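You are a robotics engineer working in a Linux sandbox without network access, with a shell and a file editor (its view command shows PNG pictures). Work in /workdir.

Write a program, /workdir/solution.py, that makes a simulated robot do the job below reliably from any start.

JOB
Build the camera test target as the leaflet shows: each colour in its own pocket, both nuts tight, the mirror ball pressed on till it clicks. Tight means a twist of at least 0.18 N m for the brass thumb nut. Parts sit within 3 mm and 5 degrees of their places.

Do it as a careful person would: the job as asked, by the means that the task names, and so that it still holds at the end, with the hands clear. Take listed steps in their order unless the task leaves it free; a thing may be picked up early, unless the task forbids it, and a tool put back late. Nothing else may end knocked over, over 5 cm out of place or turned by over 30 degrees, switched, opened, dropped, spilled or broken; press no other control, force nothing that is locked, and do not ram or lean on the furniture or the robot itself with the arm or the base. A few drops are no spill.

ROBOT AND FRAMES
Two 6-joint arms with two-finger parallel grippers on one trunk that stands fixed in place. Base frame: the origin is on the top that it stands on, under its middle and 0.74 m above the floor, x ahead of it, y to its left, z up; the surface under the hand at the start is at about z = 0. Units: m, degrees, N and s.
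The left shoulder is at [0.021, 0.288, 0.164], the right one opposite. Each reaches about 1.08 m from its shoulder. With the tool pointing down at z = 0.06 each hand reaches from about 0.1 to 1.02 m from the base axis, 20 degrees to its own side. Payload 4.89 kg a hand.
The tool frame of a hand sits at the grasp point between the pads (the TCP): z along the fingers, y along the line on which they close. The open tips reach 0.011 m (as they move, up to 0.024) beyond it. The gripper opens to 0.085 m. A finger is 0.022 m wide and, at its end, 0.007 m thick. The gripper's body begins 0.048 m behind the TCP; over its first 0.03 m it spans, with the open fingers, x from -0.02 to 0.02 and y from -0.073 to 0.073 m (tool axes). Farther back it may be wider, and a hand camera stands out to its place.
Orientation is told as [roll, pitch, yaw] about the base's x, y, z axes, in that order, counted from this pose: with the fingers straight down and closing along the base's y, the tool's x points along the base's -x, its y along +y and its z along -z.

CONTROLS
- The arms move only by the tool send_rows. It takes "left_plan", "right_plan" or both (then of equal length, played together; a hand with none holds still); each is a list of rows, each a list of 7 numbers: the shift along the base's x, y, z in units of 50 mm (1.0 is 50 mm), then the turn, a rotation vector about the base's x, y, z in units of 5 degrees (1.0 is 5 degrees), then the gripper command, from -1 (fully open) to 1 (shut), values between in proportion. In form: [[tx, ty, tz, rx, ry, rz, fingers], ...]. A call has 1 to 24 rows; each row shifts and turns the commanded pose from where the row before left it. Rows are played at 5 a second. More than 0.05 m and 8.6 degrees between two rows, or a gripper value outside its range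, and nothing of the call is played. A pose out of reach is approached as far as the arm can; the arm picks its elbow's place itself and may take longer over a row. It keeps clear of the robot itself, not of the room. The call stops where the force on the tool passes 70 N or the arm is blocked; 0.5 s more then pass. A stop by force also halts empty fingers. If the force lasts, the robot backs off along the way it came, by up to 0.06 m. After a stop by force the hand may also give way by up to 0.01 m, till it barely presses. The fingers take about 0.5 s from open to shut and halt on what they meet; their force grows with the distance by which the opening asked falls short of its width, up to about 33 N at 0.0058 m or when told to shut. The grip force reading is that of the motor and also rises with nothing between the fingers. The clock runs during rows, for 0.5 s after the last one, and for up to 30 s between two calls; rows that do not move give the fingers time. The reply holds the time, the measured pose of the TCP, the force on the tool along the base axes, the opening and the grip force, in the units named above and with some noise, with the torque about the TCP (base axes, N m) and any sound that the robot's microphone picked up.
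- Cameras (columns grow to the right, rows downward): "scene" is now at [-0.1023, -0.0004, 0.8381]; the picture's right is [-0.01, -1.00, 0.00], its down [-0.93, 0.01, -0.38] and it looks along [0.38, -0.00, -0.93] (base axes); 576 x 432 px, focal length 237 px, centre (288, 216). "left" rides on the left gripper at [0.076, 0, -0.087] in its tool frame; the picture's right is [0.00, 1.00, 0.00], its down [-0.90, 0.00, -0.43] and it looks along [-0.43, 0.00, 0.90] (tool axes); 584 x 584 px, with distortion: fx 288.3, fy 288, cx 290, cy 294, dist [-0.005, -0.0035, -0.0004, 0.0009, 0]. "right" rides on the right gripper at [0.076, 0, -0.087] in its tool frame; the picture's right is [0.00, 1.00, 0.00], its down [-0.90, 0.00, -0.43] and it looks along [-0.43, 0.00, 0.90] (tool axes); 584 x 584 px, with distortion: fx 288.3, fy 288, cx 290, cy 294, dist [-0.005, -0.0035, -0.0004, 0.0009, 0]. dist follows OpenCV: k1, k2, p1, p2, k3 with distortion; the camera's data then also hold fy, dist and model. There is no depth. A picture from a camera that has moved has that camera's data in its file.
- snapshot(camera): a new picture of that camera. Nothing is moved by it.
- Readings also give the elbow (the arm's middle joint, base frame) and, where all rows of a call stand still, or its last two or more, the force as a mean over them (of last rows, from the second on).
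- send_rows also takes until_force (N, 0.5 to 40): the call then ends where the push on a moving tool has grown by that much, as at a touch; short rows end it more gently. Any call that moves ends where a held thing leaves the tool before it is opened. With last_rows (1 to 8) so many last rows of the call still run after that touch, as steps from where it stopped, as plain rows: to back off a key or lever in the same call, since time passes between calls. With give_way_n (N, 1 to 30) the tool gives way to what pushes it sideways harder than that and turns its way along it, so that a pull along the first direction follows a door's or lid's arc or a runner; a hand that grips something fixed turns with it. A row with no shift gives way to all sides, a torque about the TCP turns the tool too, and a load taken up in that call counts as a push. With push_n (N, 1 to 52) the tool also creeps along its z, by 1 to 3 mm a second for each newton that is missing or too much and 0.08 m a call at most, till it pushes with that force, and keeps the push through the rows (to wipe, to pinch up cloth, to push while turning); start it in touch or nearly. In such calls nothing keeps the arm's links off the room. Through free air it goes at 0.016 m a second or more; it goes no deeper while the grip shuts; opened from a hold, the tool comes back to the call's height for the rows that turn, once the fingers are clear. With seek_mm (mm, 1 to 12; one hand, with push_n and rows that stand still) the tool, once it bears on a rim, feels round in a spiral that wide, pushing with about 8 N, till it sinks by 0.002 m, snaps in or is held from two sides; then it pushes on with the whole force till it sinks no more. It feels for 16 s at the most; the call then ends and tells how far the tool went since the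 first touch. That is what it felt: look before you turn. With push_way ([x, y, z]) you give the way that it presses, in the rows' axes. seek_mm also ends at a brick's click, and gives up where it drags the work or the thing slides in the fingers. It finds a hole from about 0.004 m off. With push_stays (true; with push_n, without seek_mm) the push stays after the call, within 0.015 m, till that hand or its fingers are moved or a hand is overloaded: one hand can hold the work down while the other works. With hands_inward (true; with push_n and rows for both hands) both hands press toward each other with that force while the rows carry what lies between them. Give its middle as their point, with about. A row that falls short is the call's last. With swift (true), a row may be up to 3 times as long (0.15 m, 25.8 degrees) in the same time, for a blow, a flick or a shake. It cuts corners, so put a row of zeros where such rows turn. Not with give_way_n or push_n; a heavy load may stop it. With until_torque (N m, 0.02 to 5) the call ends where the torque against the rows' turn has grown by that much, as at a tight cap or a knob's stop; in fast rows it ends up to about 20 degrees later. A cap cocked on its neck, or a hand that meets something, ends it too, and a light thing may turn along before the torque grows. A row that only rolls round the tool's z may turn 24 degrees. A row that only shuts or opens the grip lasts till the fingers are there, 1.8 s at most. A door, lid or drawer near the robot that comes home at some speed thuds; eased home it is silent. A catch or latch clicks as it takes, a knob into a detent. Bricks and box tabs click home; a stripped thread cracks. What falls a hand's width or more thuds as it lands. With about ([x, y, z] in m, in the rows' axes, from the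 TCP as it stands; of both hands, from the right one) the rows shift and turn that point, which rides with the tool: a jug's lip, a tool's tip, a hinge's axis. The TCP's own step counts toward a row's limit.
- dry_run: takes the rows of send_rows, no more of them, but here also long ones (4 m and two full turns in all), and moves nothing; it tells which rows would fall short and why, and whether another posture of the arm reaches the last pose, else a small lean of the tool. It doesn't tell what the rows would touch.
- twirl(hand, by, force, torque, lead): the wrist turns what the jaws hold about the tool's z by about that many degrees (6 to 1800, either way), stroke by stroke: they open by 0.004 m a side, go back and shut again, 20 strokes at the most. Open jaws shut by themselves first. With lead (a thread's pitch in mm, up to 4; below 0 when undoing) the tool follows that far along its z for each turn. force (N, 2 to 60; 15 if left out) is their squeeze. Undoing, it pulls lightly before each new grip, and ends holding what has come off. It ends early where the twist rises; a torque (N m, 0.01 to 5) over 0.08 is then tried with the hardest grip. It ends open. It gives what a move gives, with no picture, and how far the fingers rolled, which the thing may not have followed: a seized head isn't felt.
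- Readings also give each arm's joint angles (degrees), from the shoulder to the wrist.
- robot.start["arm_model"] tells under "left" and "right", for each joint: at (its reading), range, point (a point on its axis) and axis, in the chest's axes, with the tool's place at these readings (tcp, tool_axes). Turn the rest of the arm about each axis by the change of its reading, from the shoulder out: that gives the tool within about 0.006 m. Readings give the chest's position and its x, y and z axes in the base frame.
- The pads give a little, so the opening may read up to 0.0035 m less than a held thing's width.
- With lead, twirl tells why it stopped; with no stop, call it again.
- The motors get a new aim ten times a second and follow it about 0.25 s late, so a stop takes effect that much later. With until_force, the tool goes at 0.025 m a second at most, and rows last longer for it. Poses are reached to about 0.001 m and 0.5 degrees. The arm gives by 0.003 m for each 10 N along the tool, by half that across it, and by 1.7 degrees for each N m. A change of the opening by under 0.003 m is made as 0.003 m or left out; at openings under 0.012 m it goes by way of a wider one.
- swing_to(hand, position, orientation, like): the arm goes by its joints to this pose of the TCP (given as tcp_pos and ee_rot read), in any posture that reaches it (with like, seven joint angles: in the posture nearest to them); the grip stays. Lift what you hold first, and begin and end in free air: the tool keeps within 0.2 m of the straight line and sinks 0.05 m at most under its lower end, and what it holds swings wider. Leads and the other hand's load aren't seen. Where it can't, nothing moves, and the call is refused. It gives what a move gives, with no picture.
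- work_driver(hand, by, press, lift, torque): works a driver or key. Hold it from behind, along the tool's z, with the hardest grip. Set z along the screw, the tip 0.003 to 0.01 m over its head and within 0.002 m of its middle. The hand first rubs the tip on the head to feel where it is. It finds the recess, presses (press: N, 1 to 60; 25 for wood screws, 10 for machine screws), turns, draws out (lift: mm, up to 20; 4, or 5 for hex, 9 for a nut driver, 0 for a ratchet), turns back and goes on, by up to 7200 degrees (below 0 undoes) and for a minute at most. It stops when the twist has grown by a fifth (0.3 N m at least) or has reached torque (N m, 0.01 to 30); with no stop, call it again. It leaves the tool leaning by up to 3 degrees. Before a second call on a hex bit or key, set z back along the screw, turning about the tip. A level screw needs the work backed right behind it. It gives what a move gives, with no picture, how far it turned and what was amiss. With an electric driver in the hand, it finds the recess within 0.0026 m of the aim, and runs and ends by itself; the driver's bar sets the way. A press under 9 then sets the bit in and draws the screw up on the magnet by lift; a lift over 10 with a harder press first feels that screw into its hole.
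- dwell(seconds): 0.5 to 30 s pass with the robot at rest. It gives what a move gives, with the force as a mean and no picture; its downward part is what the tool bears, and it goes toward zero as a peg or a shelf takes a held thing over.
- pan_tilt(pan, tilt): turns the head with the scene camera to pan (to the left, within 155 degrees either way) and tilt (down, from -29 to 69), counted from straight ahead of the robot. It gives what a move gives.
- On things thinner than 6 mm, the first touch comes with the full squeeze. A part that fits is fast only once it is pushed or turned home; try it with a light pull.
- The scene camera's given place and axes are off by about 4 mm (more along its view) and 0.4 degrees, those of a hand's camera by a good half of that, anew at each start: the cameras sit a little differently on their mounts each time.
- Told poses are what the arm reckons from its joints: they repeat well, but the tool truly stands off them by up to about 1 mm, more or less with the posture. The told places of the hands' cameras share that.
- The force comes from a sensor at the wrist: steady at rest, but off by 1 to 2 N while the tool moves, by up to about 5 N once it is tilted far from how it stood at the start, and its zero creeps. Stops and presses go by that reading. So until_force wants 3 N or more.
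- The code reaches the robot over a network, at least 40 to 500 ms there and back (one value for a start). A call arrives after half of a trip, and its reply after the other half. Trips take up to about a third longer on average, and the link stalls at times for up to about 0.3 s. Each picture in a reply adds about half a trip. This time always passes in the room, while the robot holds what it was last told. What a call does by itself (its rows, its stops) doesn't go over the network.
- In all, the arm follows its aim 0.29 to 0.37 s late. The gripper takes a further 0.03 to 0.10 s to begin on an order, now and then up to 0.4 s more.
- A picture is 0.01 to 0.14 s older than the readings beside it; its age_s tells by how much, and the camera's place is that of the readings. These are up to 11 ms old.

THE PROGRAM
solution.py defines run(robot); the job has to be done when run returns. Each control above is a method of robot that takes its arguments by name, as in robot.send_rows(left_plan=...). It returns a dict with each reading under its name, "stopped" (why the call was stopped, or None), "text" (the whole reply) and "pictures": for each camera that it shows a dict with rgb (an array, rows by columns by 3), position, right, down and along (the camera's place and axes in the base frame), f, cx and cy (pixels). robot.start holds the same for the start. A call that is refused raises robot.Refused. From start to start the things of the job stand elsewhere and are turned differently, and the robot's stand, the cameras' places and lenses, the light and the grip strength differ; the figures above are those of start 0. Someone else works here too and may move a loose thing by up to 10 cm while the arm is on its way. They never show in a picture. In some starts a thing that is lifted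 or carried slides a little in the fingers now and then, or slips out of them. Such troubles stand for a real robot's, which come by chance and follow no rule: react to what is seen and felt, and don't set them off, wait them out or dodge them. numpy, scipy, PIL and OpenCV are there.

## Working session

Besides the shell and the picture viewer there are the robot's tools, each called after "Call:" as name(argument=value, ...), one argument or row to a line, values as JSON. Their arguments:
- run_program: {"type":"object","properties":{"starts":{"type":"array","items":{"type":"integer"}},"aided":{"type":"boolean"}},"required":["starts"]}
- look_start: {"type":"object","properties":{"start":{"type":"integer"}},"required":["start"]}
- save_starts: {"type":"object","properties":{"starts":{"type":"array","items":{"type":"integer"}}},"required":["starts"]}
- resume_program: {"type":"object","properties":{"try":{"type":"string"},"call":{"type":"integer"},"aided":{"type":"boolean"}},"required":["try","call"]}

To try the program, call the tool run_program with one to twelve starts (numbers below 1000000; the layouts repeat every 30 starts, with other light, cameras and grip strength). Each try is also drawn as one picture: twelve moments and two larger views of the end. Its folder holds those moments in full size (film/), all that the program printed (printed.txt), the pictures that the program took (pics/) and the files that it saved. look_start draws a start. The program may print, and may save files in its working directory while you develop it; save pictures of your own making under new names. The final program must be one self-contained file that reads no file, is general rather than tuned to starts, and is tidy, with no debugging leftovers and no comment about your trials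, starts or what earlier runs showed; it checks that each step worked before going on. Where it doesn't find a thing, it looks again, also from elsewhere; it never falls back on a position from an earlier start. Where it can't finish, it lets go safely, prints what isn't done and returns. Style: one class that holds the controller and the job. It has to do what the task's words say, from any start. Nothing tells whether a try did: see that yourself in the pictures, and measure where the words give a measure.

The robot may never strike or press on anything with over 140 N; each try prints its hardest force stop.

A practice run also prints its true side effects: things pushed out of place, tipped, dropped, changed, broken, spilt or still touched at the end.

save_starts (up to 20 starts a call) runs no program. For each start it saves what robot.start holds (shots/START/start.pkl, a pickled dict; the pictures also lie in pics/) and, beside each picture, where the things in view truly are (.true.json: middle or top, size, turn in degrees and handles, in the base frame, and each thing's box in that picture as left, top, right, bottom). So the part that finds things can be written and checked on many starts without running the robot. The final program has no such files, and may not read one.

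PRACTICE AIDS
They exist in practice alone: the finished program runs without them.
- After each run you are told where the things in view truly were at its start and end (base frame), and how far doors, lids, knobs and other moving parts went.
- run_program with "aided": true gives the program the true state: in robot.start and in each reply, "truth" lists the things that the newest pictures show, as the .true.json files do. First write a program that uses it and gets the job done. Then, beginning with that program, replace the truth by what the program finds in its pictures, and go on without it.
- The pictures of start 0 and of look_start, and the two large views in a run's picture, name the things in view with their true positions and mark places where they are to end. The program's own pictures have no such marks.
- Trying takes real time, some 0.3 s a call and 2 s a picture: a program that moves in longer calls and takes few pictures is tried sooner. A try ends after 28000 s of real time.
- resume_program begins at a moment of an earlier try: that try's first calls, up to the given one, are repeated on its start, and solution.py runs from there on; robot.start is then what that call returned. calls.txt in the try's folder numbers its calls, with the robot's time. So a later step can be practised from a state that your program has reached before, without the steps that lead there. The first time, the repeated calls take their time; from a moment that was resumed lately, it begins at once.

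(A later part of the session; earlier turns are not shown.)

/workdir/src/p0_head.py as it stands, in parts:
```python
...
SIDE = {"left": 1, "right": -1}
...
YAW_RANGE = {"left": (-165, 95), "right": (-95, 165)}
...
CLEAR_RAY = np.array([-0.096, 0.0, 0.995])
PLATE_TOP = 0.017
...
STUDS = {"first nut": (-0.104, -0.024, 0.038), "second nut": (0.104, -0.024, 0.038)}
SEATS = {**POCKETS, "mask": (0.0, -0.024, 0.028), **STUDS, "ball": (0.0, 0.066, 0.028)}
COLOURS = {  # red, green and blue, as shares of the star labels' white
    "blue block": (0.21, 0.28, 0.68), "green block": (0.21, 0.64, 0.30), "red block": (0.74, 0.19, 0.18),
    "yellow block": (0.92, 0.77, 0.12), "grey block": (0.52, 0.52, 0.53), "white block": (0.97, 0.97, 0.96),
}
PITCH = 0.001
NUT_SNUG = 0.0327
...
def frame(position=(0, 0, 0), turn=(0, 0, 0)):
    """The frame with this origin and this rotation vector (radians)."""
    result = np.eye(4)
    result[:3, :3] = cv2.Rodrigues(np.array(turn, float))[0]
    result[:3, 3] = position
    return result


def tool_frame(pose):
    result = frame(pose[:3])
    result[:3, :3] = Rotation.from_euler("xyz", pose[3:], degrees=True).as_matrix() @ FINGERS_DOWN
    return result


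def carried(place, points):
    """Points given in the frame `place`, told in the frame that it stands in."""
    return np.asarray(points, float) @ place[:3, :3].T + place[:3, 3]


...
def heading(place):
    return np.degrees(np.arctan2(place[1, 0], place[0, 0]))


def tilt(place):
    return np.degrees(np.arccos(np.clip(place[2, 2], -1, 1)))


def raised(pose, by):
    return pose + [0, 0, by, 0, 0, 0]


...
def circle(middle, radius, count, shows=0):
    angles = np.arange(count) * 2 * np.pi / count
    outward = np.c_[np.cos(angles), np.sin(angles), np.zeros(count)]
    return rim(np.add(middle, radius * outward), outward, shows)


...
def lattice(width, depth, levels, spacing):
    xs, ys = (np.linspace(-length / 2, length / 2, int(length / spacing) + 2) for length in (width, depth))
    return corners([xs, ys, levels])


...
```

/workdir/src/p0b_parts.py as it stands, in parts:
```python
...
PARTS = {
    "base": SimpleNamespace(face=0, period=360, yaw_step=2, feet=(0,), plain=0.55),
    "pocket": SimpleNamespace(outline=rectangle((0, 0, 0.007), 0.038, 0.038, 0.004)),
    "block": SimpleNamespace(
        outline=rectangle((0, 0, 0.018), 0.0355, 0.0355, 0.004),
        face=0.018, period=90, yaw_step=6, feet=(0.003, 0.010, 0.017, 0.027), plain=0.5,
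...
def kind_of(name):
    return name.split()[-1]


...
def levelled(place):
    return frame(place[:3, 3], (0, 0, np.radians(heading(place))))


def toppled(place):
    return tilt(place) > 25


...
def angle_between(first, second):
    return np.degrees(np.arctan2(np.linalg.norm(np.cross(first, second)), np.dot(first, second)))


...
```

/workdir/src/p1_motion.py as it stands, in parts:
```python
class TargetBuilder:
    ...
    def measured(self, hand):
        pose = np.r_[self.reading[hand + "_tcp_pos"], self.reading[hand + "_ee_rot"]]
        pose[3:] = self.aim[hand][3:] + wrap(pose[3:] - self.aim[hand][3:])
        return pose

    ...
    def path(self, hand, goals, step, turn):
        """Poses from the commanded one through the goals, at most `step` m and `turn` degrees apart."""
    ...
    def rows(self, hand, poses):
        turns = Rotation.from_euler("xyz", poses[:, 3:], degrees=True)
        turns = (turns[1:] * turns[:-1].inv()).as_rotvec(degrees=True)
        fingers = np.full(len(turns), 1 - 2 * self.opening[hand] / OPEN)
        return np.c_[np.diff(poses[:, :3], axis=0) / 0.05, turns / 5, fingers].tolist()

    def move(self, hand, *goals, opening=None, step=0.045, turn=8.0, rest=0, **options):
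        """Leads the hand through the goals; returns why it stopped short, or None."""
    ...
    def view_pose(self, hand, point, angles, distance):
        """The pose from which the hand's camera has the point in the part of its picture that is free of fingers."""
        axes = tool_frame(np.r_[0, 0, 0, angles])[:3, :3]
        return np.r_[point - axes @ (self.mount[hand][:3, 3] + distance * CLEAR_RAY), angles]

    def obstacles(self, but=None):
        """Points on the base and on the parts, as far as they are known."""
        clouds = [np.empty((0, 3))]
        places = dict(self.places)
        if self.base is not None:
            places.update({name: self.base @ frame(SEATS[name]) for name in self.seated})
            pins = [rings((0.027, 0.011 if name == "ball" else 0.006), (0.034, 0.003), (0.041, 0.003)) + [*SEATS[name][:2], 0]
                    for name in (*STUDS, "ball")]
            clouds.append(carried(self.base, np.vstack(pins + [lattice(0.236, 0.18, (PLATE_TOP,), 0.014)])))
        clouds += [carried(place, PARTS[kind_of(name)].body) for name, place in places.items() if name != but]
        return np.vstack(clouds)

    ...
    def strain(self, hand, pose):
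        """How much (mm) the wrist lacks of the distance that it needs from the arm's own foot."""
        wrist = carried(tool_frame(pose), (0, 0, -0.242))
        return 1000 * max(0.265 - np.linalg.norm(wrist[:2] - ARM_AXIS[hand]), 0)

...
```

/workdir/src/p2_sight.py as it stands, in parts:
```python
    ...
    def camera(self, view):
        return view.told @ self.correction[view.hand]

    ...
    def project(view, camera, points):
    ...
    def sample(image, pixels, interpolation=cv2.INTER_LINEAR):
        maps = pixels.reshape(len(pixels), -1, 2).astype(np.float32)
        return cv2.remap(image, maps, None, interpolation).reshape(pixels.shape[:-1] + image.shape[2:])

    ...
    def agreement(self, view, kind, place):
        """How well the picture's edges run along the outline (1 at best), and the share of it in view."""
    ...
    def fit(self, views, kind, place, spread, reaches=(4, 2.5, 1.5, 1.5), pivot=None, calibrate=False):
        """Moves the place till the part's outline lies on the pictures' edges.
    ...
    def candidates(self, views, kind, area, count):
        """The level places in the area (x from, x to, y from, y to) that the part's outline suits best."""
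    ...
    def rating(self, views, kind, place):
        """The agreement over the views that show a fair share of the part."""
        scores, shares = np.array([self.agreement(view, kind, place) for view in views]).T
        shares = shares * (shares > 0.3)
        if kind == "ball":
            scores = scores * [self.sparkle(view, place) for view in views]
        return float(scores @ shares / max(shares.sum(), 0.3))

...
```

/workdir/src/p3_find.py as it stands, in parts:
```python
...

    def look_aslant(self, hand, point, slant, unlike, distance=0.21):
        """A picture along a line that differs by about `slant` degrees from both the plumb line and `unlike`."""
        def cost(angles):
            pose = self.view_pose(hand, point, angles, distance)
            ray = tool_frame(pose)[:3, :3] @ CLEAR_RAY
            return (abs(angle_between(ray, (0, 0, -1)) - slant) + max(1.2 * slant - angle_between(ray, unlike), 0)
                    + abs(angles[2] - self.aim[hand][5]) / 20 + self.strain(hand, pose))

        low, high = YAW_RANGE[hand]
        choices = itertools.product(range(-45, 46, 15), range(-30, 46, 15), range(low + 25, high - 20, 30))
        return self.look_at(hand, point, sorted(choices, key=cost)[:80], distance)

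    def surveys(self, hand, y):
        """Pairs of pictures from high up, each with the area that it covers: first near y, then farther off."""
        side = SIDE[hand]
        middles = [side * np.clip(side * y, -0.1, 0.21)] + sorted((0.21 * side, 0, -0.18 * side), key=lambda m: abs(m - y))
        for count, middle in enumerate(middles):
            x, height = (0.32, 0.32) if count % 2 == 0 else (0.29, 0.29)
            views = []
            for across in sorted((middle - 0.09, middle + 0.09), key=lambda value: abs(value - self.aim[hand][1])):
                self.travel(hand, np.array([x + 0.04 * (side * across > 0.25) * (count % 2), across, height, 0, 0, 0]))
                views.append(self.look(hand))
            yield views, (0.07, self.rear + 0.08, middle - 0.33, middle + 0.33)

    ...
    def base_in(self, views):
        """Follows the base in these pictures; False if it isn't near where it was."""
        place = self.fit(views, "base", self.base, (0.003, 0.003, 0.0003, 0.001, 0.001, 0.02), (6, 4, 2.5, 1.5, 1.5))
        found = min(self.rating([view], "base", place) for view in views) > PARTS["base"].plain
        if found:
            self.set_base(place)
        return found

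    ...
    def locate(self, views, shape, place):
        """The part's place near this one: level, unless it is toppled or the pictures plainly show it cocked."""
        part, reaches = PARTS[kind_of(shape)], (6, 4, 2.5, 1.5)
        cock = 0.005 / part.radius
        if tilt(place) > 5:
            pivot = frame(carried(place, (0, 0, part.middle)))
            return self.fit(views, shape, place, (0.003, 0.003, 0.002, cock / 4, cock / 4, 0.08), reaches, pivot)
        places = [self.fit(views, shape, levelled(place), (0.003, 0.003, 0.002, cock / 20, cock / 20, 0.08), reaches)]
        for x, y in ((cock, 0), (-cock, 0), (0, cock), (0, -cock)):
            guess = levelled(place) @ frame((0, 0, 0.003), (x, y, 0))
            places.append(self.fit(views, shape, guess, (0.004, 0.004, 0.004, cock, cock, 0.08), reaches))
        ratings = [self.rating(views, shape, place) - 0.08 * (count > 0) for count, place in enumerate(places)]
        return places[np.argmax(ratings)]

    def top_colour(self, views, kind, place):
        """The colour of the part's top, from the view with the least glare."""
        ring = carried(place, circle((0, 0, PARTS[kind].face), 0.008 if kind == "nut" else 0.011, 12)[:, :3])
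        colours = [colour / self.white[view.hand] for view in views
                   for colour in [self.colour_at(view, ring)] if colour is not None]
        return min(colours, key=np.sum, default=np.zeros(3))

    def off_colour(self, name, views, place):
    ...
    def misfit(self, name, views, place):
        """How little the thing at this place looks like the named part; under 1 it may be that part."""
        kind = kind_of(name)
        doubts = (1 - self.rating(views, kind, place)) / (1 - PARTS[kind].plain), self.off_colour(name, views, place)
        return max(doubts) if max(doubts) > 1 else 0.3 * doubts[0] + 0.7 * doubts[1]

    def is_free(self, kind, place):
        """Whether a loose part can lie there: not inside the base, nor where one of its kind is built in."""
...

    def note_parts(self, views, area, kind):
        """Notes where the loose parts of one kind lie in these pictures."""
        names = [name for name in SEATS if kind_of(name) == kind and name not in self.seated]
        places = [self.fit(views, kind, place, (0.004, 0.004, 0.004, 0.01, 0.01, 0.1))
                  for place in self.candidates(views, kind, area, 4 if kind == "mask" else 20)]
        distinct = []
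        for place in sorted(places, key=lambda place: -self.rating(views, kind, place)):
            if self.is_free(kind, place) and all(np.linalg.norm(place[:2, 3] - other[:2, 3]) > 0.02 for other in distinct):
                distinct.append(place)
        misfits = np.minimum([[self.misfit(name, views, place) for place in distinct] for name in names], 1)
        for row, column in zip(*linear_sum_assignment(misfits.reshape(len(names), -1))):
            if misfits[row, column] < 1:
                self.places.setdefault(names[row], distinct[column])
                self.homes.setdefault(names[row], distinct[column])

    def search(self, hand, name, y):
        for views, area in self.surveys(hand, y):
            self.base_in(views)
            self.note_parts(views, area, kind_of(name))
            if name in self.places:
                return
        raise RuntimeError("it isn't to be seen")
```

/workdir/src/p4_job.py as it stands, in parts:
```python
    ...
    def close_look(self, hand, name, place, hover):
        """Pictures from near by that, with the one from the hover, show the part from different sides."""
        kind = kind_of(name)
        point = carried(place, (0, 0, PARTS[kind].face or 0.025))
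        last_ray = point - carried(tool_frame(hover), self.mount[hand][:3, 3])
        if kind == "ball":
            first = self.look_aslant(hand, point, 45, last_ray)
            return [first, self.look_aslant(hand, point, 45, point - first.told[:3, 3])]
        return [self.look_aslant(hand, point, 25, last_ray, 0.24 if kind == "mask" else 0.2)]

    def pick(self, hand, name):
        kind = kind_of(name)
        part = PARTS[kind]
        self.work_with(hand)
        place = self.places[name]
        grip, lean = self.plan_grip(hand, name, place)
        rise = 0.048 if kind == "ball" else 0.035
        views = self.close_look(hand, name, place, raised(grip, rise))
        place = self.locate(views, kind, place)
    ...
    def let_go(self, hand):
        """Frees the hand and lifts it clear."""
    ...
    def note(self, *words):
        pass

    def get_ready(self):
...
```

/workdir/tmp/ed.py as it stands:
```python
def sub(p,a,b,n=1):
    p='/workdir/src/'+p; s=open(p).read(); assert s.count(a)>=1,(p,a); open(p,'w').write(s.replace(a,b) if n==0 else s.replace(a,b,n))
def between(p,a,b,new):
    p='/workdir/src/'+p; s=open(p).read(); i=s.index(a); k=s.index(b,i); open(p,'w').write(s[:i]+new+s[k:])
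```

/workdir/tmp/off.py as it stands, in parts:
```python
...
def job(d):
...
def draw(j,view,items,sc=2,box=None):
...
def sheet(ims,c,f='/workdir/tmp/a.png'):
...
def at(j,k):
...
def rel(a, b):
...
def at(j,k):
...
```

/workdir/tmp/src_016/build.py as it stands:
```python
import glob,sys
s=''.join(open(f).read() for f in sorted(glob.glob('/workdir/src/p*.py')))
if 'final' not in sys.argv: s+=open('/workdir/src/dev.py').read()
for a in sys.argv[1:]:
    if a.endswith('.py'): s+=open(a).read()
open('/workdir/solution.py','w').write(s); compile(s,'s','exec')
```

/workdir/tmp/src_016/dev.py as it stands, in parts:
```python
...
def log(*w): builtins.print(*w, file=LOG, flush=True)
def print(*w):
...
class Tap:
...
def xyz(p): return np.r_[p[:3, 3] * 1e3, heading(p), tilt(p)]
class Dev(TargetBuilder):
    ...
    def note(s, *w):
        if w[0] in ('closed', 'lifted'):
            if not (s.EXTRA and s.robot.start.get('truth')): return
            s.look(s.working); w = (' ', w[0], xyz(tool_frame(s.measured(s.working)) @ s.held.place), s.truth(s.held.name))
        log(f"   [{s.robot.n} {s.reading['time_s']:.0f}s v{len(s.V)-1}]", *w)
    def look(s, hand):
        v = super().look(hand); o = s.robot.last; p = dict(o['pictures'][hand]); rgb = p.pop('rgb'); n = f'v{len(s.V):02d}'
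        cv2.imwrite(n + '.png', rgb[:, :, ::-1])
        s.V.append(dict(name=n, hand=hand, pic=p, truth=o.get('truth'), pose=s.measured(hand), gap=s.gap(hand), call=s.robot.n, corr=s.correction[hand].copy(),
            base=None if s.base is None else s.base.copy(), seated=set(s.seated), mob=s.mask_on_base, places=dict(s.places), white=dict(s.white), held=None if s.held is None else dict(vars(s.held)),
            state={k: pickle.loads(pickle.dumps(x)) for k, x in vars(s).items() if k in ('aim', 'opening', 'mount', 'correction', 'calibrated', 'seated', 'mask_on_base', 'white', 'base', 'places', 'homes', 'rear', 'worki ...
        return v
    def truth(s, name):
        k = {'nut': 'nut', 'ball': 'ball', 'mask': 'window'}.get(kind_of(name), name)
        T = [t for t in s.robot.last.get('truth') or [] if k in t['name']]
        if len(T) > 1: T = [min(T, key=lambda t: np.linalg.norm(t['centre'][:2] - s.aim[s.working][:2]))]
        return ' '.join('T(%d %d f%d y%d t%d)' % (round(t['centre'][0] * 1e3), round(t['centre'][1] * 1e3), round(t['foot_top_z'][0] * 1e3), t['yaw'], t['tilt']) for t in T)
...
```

```bash
cd /workdir && python3 - <<'E'
exec(open('/workdir/tmp/ed.py').read())
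sub('p1_motion.py',"lattice(0.236, 0.18, (PLATE_TOP,), 0.014)","lattice(0.236, 0.18, (PLATE_TOP - 0.003,), 0.014)")
E
cat > tmp/t7.py <<'E'
exec(open('/workdir/tmp/off.py').read())
for d in ('016_start0','016_start1','016_start3'):
  j=job('runs/'+d); print(d,rel(np.eye(4),j.V[-1]['state']['correction']['right']))
  for k,v in enumerate(j.V):
    if v['held'] and not j.V[k-1]['held'] and v['held']['kind']=='block':
        p=levelled(v['held']['source']); n=v['held']['name']; t=[t for t in j.V[k-1]['truth'] if t['name']==n][0]; p[2,3]=t['foot_top_z'][0]
        if t['tilt']: continue
        out=[]
        for m in (k-2,k-1):
            w=at(j,m); q=j.fit([w],'block',p,(.003,.003,0,0,0,.05)); out+=[*(q[:2,3]-t['centre'][:2])*1e3,j.rating([w],'block',q)]
        print(' ',n[:5],np.array(out),j.V[k-2]['pose'][3:].round(),j.V[k-1]['pose'][3:].round())
E
python3 tmp/t7.py
```

```text
016_start0 [ 0.21 -2.38 -7.03  0.09  0.07  0.1 ]
  blue  [ 0.96 -0.17  0.7   0.4  -0.08  0.78] [ -0.  30. -10.] [ 0. -0. -1.]
  blue  [ 0.29 -0.78  0.76  0.09 -0.85  0.78] [  0.  30. -10.] [-0.  0.  5.]
  green [0.53 0.43 0.74 0.3  0.07 0.79] [-15. -15. -40.] [0. 0. 0.]
  red b [ 0.68 -0.07  0.81  0.85  0.29  0.72] [  0.  30. -10.] [ 0. 20.  2.]
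  yello [0.53 0.4  0.84 0.03 0.05 0.88] [-15. -15. -40.] [ 0.  0. -1.]
  grey  [0.86 0.09 0.76 1.15 0.17 0.68] [  0.  30. -10.] [-0. 20. -1.]
  white [ 0.3  -0.12  0.83  0.48 -0.01  0.87] [ 15. -15.  20.] [  0.   0. -29.]
  white [ 0.78 -1.21  0.59  0.6  -0.56  0.8 ] [  0.  30. -10.] [ 0. -0. -3.]
  red b [-0.01 -0.51  0.78 -0.37 -0.75  0.76] [-15. -15. -10.] [ 0.  0. 86.]
016_start1 [ 2.6  -0.94  2.39 -0.08 -0.24 -0.03]
  blue  [ 1.3  -0.43  0.83  1.5  -0.88  0.79] [-15. -15. -40.] [-0. -0.  4.]
  green [ 1.15 -0.2   0.78  1.03 -0.83  0.85] [-15. -15. -40.] [-0. -0.  5.]
  red b [ 1.49 -0.28  0.89  1.68 -1.1   0.8 ] [-15. -15. -40.] [-0. 10. 14.]
  yello [ 1.2  -0.13  0.92  1.13 -0.77  0.89] [-15. -15. -40.] [ 0. -0.  6.]
  grey  [ 1.13  0.05  0.64  1.21 -0.87  0.66] [ 0. 30. 50.] [ 0. 20.  5.]
  white [ 0.92 -0.27  0.93  0.87 -0.51  0.89] [-15. -15. -40.] [-0. -0.  4.]
016_start3 [-0.64  0.54  1.2  -0.02  0.08  0.16]
  blue  [ 0.54 -1.54  0.78  0.24 -0.96  0.82] [  0.  30. -10.] [ 0. -0.  5.]
  green [ 0.26 -0.26  0.81  0.05 -0.67  0.86] [-15. -15. -40.] [ 0. -0.  6.]
  red b [-0.28 -0.94  0.82 -0.26 -0.63  0.81] [  0.  30. -10.] [-0. 10.  5.]
  yello [ 0.11 -0.3   0.93  0.08 -0.36  0.9 ] [-15. -15. -40.] [-0. -0.  6.]
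  grey  [-0.08 -0.68  0.83 -0.28 -0.3   0.7 ] [ -0.  30. -10.] [ 0. 10.  6.]
  white [-0.19 -0.43  0.93 -0.25 -0.64  0.94] [-15. -15. -40.] [-0.  0.  5.]
```

```bash
cd /workdir && python3 - <<'E'
exec(open('/workdir/tmp/ed.py').read())
sub('p3_find.py','''        ratings = [self.rating(views, shape, place) - 0.08 * (count > 0) for count, place in enumerate(places)]
''','''        ratings = [self.rating(views, shape, place) * (0.8 if count else 1) for count, place in enumerate(places)]
''')
sub('p0_head.py','''"white block": (0.97, 0.97, 0.96),
''','''"white block": (0.97, 0.97, 0.96),
    **{name: (0.75, 0.56, 0.16) for name in STUDS},
''')
between('p3_find.py','    def look_aslant','        low, high = YAW_RANGE','''    def look_aslant(self, hand, point, slant, eyes, distance=0.21):
        """A picture along a line about `slant` degrees from the plumb line, and from the lines to the other eyes."""
        def cost(angles):
            pose = self.view_pose(hand, point, angles, distance)
            ray = tool_frame(pose)[:3, :3] @ CLEAR_RAY
            alike = sum(max(1.2 * slant - angle_between(ray, point - eye), 0) for eye in eyes)
            return (abs(angle_between(ray, (0, 0, -1)) - slant) + alike + abs(angles[2] - self.aim[hand][5]) / 20
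                    + self.strain(hand, pose))

''')
sub('p3_find.py','''    def surveys(self''','''    def look_round(self, hand, point, slant, count, eyes=(), distance=0.21):
        views = []
        for _ in range(count):
            views.append(self.look_aslant(hand, point, slant, [*eyes, *(view.told[:3, 3] for view in views)], distance))
        return views

    def surveys(self''')
between('p4_job.py','        last_ray = point','    def pick(','''        eye = carried(tool_frame(hover), self.mount[hand][:3, 3])
        slant, count = (45, 2) if kind == "ball" else (25, 1 + toppled(place))
        return self.look_round(hand, point, slant, count, [eye], 0.24 if kind == "mask" else 0.205)

''')
s=open('src/p3_find.py').read(); s=s[:s.index('    def note_parts')]
s+='''    def note_parts(self, views, area, kind):
        """Notes where the loose parts of one kind stand in these pictures."""
        names = [name for name in SEATS if kind_of(name) == kind and name not in self.seated]
        places = [self.fit(views, kind, place, (0.004, 0.004, 0.004, 0.01, 0.01, 0.1))
                  for place in self.candidates(views, kind, area, 4 if kind == "mask" else 20)]
        distinct = []
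        for place in sorted(places, key=lambda place: -self.rating(views, kind, place)):
            if self.is_free(kind, place) and all(apart(place, other) > 0.02 for other in distinct):
                distinct.append(place)
        misfits = np.minimum([[self.misfit(name, views, place) for place in distinct] for name in names], 1)
        stayed = [[name in self.places and apart(place, self.places[name]) < 0.01 for place in distinct] for name in names]
        for row, column in zip(*linear_sum_assignment((misfits - 0.2 * np.array(stayed)).reshape(len(names), -1))):
            name, place = names[row], distinct[column]
            in_all = all(self.agreement(view, kind, place)[1] > 0.8 for view in views)
            if misfits[row, column] < 1 and (in_all or name not in self.places):
                self.places[name] = place
                self.homes.setdefault(name, place)

    def colour_spots(self, views, area, name):
        """The points in the area at which the pictures agree best on a small patch of the part's colour."""
        xs, ys = np.arange(*area[:2], 0.002), np.arange(*area[2:], 0.002)
        levels = np.arange(0.008, 0.05, 0.005)
        wanted, scores = np.array(COLOURS[name]), []
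        for level in levels:
            points = np.dstack([*np.meshgrid(xs, ys), np.full((len(ys), len(xs)), level)])
            alike, count = 1, 0
            for view in views:
                pixels = self.project(view, self.camera(view), points)
                colour = self.sample(view.image, pixels) / self.white[view.hand] + 0.01
                hue = np.linalg.norm(colour / colour.sum(2, keepdims=True) - wanted / wanted.sum(), axis=2) / 0.1
                brightness = np.log(colour.sum(2) / wanted.sum()) / (0.5 if kind_of(name) == "block" else 1.5)
                shown = self.sample(view.free, pixels, cv2.INTER_NEAREST) > 0
                alike, count = np.minimum(alike, np.where(shown, np.exp(-hue ** 2 - brightness ** 2), 1)), count + shown
            alike = alike * count / len(views)
            scores.append(cv2.GaussianBlur(alike, (0, 0), 4) - cv2.GaussianBlur(alike, (0, 0), 12))
        score, spots = np.max(scores, 0), []
        while len(spots) < 8 and score.max() > 0.06:
            row, column = np.unravel_index(score.argmax(), score.shape)
            spots.append(np.array([xs[column], ys[row], levels[np.argmax(scores, 0)[row, column]]]))
            cv2.circle(score, (int(column), int(row)), 12, 0, -1)
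        return spots

    def resting_place(self, views, kind, middle, yaw):
        """Of all the ways in which a part can rest with its middle near this point, the one that the pictures show."""
        part = PARTS[kind]
        turns = [(yaw + turn, 0, 0) for turn in (range(0, 90, 18) if kind == "block" else [0])]
        turns += [(azimuth, rest, (yaw - azimuth) * (kind == "mask")) for rest in part.rests
                  for azimuth in (range(0, 360, 24) if rest < 180 else [0])]
        places = []
        for turn in turns:
            guess = frame(middle, Rotation.from_euler("ZYZ", turn, degrees=True).as_rotvec()) @ frame((0, 0, -part.middle))
            cock = 0.15 if turn[1] % 180 else 0.01
            pivot = frame(middle, (0, 0, np.radians(turn[0])))
            places.append(self.fit(views, kind, guess, (0.004, 0.004, 0.005, cock / 3, cock, 0.2), (8, 5, 3, 2, 1.5), pivot))
        self.note("rests", sorted([(round(self.rating(views, kind, place), 2), round(tilt(place))) for place in places])[::-1][:4])
        return max(places, key=lambda place: self.rating(views, kind, place) + 0.04 * (tilt(place) < 2))

    def search(self, hand, name, y):
        """Finds a part that has been dropped or moved, in whatever way it now rests."""
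        kind = kind_of(name)
        part, tried = PARTS[kind], []
        for views, area in self.surveys(hand, y):
            self.base_in(views)
            self.note_parts(views, area, kind)
            standing = self.places.pop(name, None)
            others = [carried(place, (0, 0, PARTS[kind_of(other)].middle)) for other, place in self.known_places().items()]
            spots = [] if standing is None else [carried(standing, (0, 0, part.middle))]
            if name in COLOURS:
                spots += [spot for spot in self.colour_spots(views, area, name)
                          if all(np.linalg.norm(spot - other) > 0.02 for other in others)][:2]
            for spot in spots:
                if all(np.linalg.norm(spot - other) > 0.008 for other in tried):
                    tried.append(spot)
                    close = self.look_round(hand, spot, 35, 3, distance=0.25 if kind == "mask" else 0.21)
                    place = self.resting_place(close, kind, spot, 0 if standing is None else heading(standing))
                    self.note("spot", spot * 1e3, "%.2f" % self.misfit(name, close, place), place)
                    if self.misfit(name, close, place) < 1:
                        self.places[name] = place
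                        self.homes.setdefault(name, place)
                        return
        raise RuntimeError("it isn't to be seen")

'''
open('src/p3_find.py','w').write(s)
sub('p0_head.py','def raised(','''def apart(first, second):
    return np.linalg.norm(first[:2, 3] - second[:2, 3])


def raised(''')
between('p1_motion.py','    def obstacles(','            pins = [','''    def known_places(self):
        return {**self.places, **{name: self.base @ frame(SEATS[name]) for name in self.seated}}

    def obstacles(self, but=None):
        """Points on the base and on the parts, as far as they are known."""
        clouds = [np.empty((0, 3))]
        if self.base is not None:
''')
sub('p1_motion.py',"for name, place in places.items() if name != but]","for name, place in self.known_places().items() if name != but]")
between('p3_find.py','    def top_colour','        colours = [','''    def top_colour(self, views, kind, place):
        """The colour of the part's top, from the view with the least glare."""
        part = PARTS[kind]
        ring = carried(place, circle((0, 0, part.face), 0.008 if kind == "nut" else 0.011, 12)[:, :3])
        if toppled(place):
            ring = circle(carried(place, (0, 0, part.middle)), 0.006, 12)[:, :3]
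''')
sub('dev.py',"        if w[0] in ('closed', 'lifted'):","        if w[0] == 'spot': w = (*w[:-1], xyz(w[-1]), 'az %.0f' % np.degrees(np.arctan2(w[-1][1, 2], w[-1][0, 2])), s.truth(s.cur, w[1] / 1e3))\n        if w[0] in ('closed', 'lifted'):")
sub('dev.py',"    def truth(s, name):","    def search(s, h, n, y): s.cur = n; return super().search(h, n, y)\n    def truth(s, name, near=None):")
sub('dev.py',"s.aim[s.working][:2]))]","(s.aim[s.working] if near is None else near)[:2]))]")
sub('dev.py',"'held', 'nut_levels')","'held', 'nut_levels', 'spoilt')")
E
cat > tmp/x_topple.py <<'E'

def run(robot):
    j = Dev(Tap(robot)); j.EXTRA = False
    rng = np.random.default_rng(int(abs(robot.start['left_tcp_pos'][0]) * 1e4))
    def drop(hand, name, lean=None, leans=None, height=0.0):
        part = PARTS[kind_of(name)]; old = part.leans
        if leans: part.leans = leans
        j.pick(hand, name); part.leans = old
        a = j.aim[hand].copy(); g = a.copy(); g[:2] += (j.base[:2, 3] - a[:2]) * rng.uniform(.15, .5) * (lean is None)
        if lean is None:
            up = raised(a, height); j.move(hand, up); rows = j.rows(hand, j.path(hand, [raised(g, height), raised(g, height) + (g - a)], .035, 8))
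            for r in rows[max(len(rows) // 2 - 2, 0):]: r[6] = -0.5
            j.reading = j.robot.send_rows(**{hand + '_plan': rows}); j.aim[hand] = j.measured(hand); j.opening[hand] = .064
        else:
            j.move(hand, raised(a, .06)); g[4] = lean
            H = carried(tool_frame(a) @ j.held.place, (0, 0, part.middle)); g[:3] += H - carried(tool_frame(g) @ j.held.place, (0, 0, part.middle))
            g[2] += j.held.source[2, 3] + .004 - carried(tool_frame(g) @ j.held.place, part.body)[:, 2].min()
            j.move(hand, raised(g, .05)); j.move(hand, g, until_force=4); j.move(hand, opening=.06)
        j.held = None; j.move(hand, raised(j.aim[hand], .1))
    def find(hand, name):
        try: j.search(hand, name, .2 * SIDE[hand])
        except RuntimeError as e: print(name, e, j.truth(name))
    try:
        j.get_ready()
        for hand, name, kw in (('right', 'blue block', dict(lean=58, leans=(-28,))), ('left', 'ball', dict(height=.02)), ('left', 'first nut', dict(height=.05)), ('left', 'second nut', dict(lean=62, leans=(-28,)))):
            try: drop(hand, name, **kw); find(hand, name)
            except RuntimeError as e: print(name, e); j.let_go(hand)
    except Exception: log(traceback.format_exc()); print('CRASH')
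    pickle.dump(Dev.V, open('views.pkl', 'wb'))
E
python3 src/build.py tmp/x_topple.py; cat > tmp/t8.py <<'E'
exec(open('/workdir/tmp/off.py').read())
TargetBuilder.note=lambda s,*w: print(*w)
j=job('runs/016_start3'); vs=[at(j,90),at(j,91)]
t=time.time(); print(j.colour_spots(vs,(.07,.46,-.2,.45),'second nut'),time.time()-t)
vs+=[at(j,92)]; t=time.time(); p=j.resting_place(vs,'nut',np.array([.344,.052,.043]),0); print(p[:3,3],tilt(p),time.time()-t)
sheet([draw(j,v,[('nut',p)],5,200) for v in vs],3)
E
python3 tmp/t8.py
```

```text
[array([0.38, 0.02, 0.04]), array([0.34, 0.05, 0.04]), array([0.39, 0.  , 0.01]), array([0.35, 0.03, 0.01]), array([0.21, 0.01, 0.03])] 0.15010571479797363
rests [(0.68, 44), (0.66, 45), (0.66, 44), (0.59, 37)]
[0.35 0.05 0.04] 43.98482907525798 0.7491323947906494
```

View /workdir/tmp/a.png

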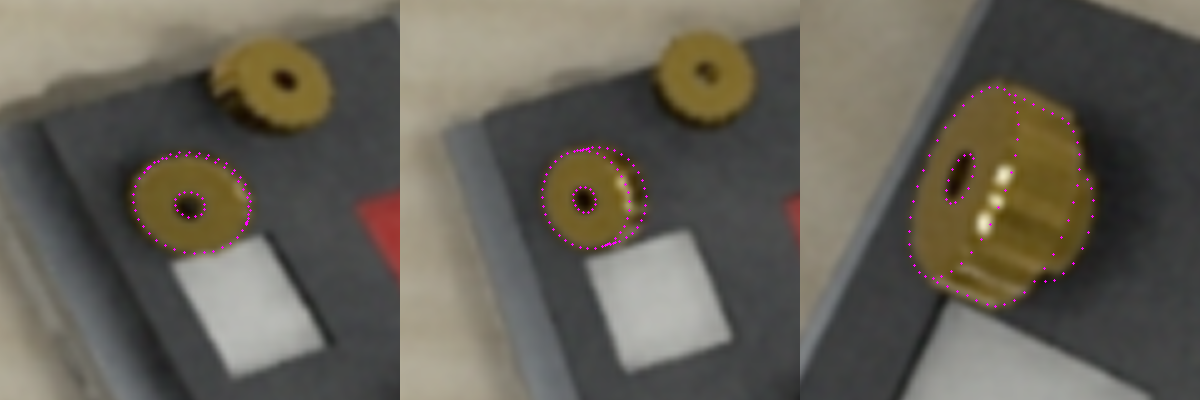

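```bash
cd /workdir; wc -l src/*.py; ls tmp | head -80; ls runs | tail -5
```

```text
    6 src/build.py
   73 src/dev.py
  221 src/p0_head.py
  105 src/p0b_parts.py
  149 src/p1_motion.py
  214 src/p2_sight.py
  240 src/p3_find.py
  398 src/p4_job.py
 1406 total
a.png
b.png
ba.py
cam.py
corr.pkl
ed.py
gather.py
lg.py
lib.py
off.py
sheet.py
sheet0.png
sheet1.png
sheet2.png
sheet3.png
sheet4.png
src_016
t1.py
t10.py
t11.py
t12.py
t2.py
t3.py
t4.py
t5.py
t6.py
t7.py
t8.py
t9.py
up.py
x_base.npy
x_mask.npy
x_topple.py
015_start0
016_start0
016_start1
016_start2
016_start3
```

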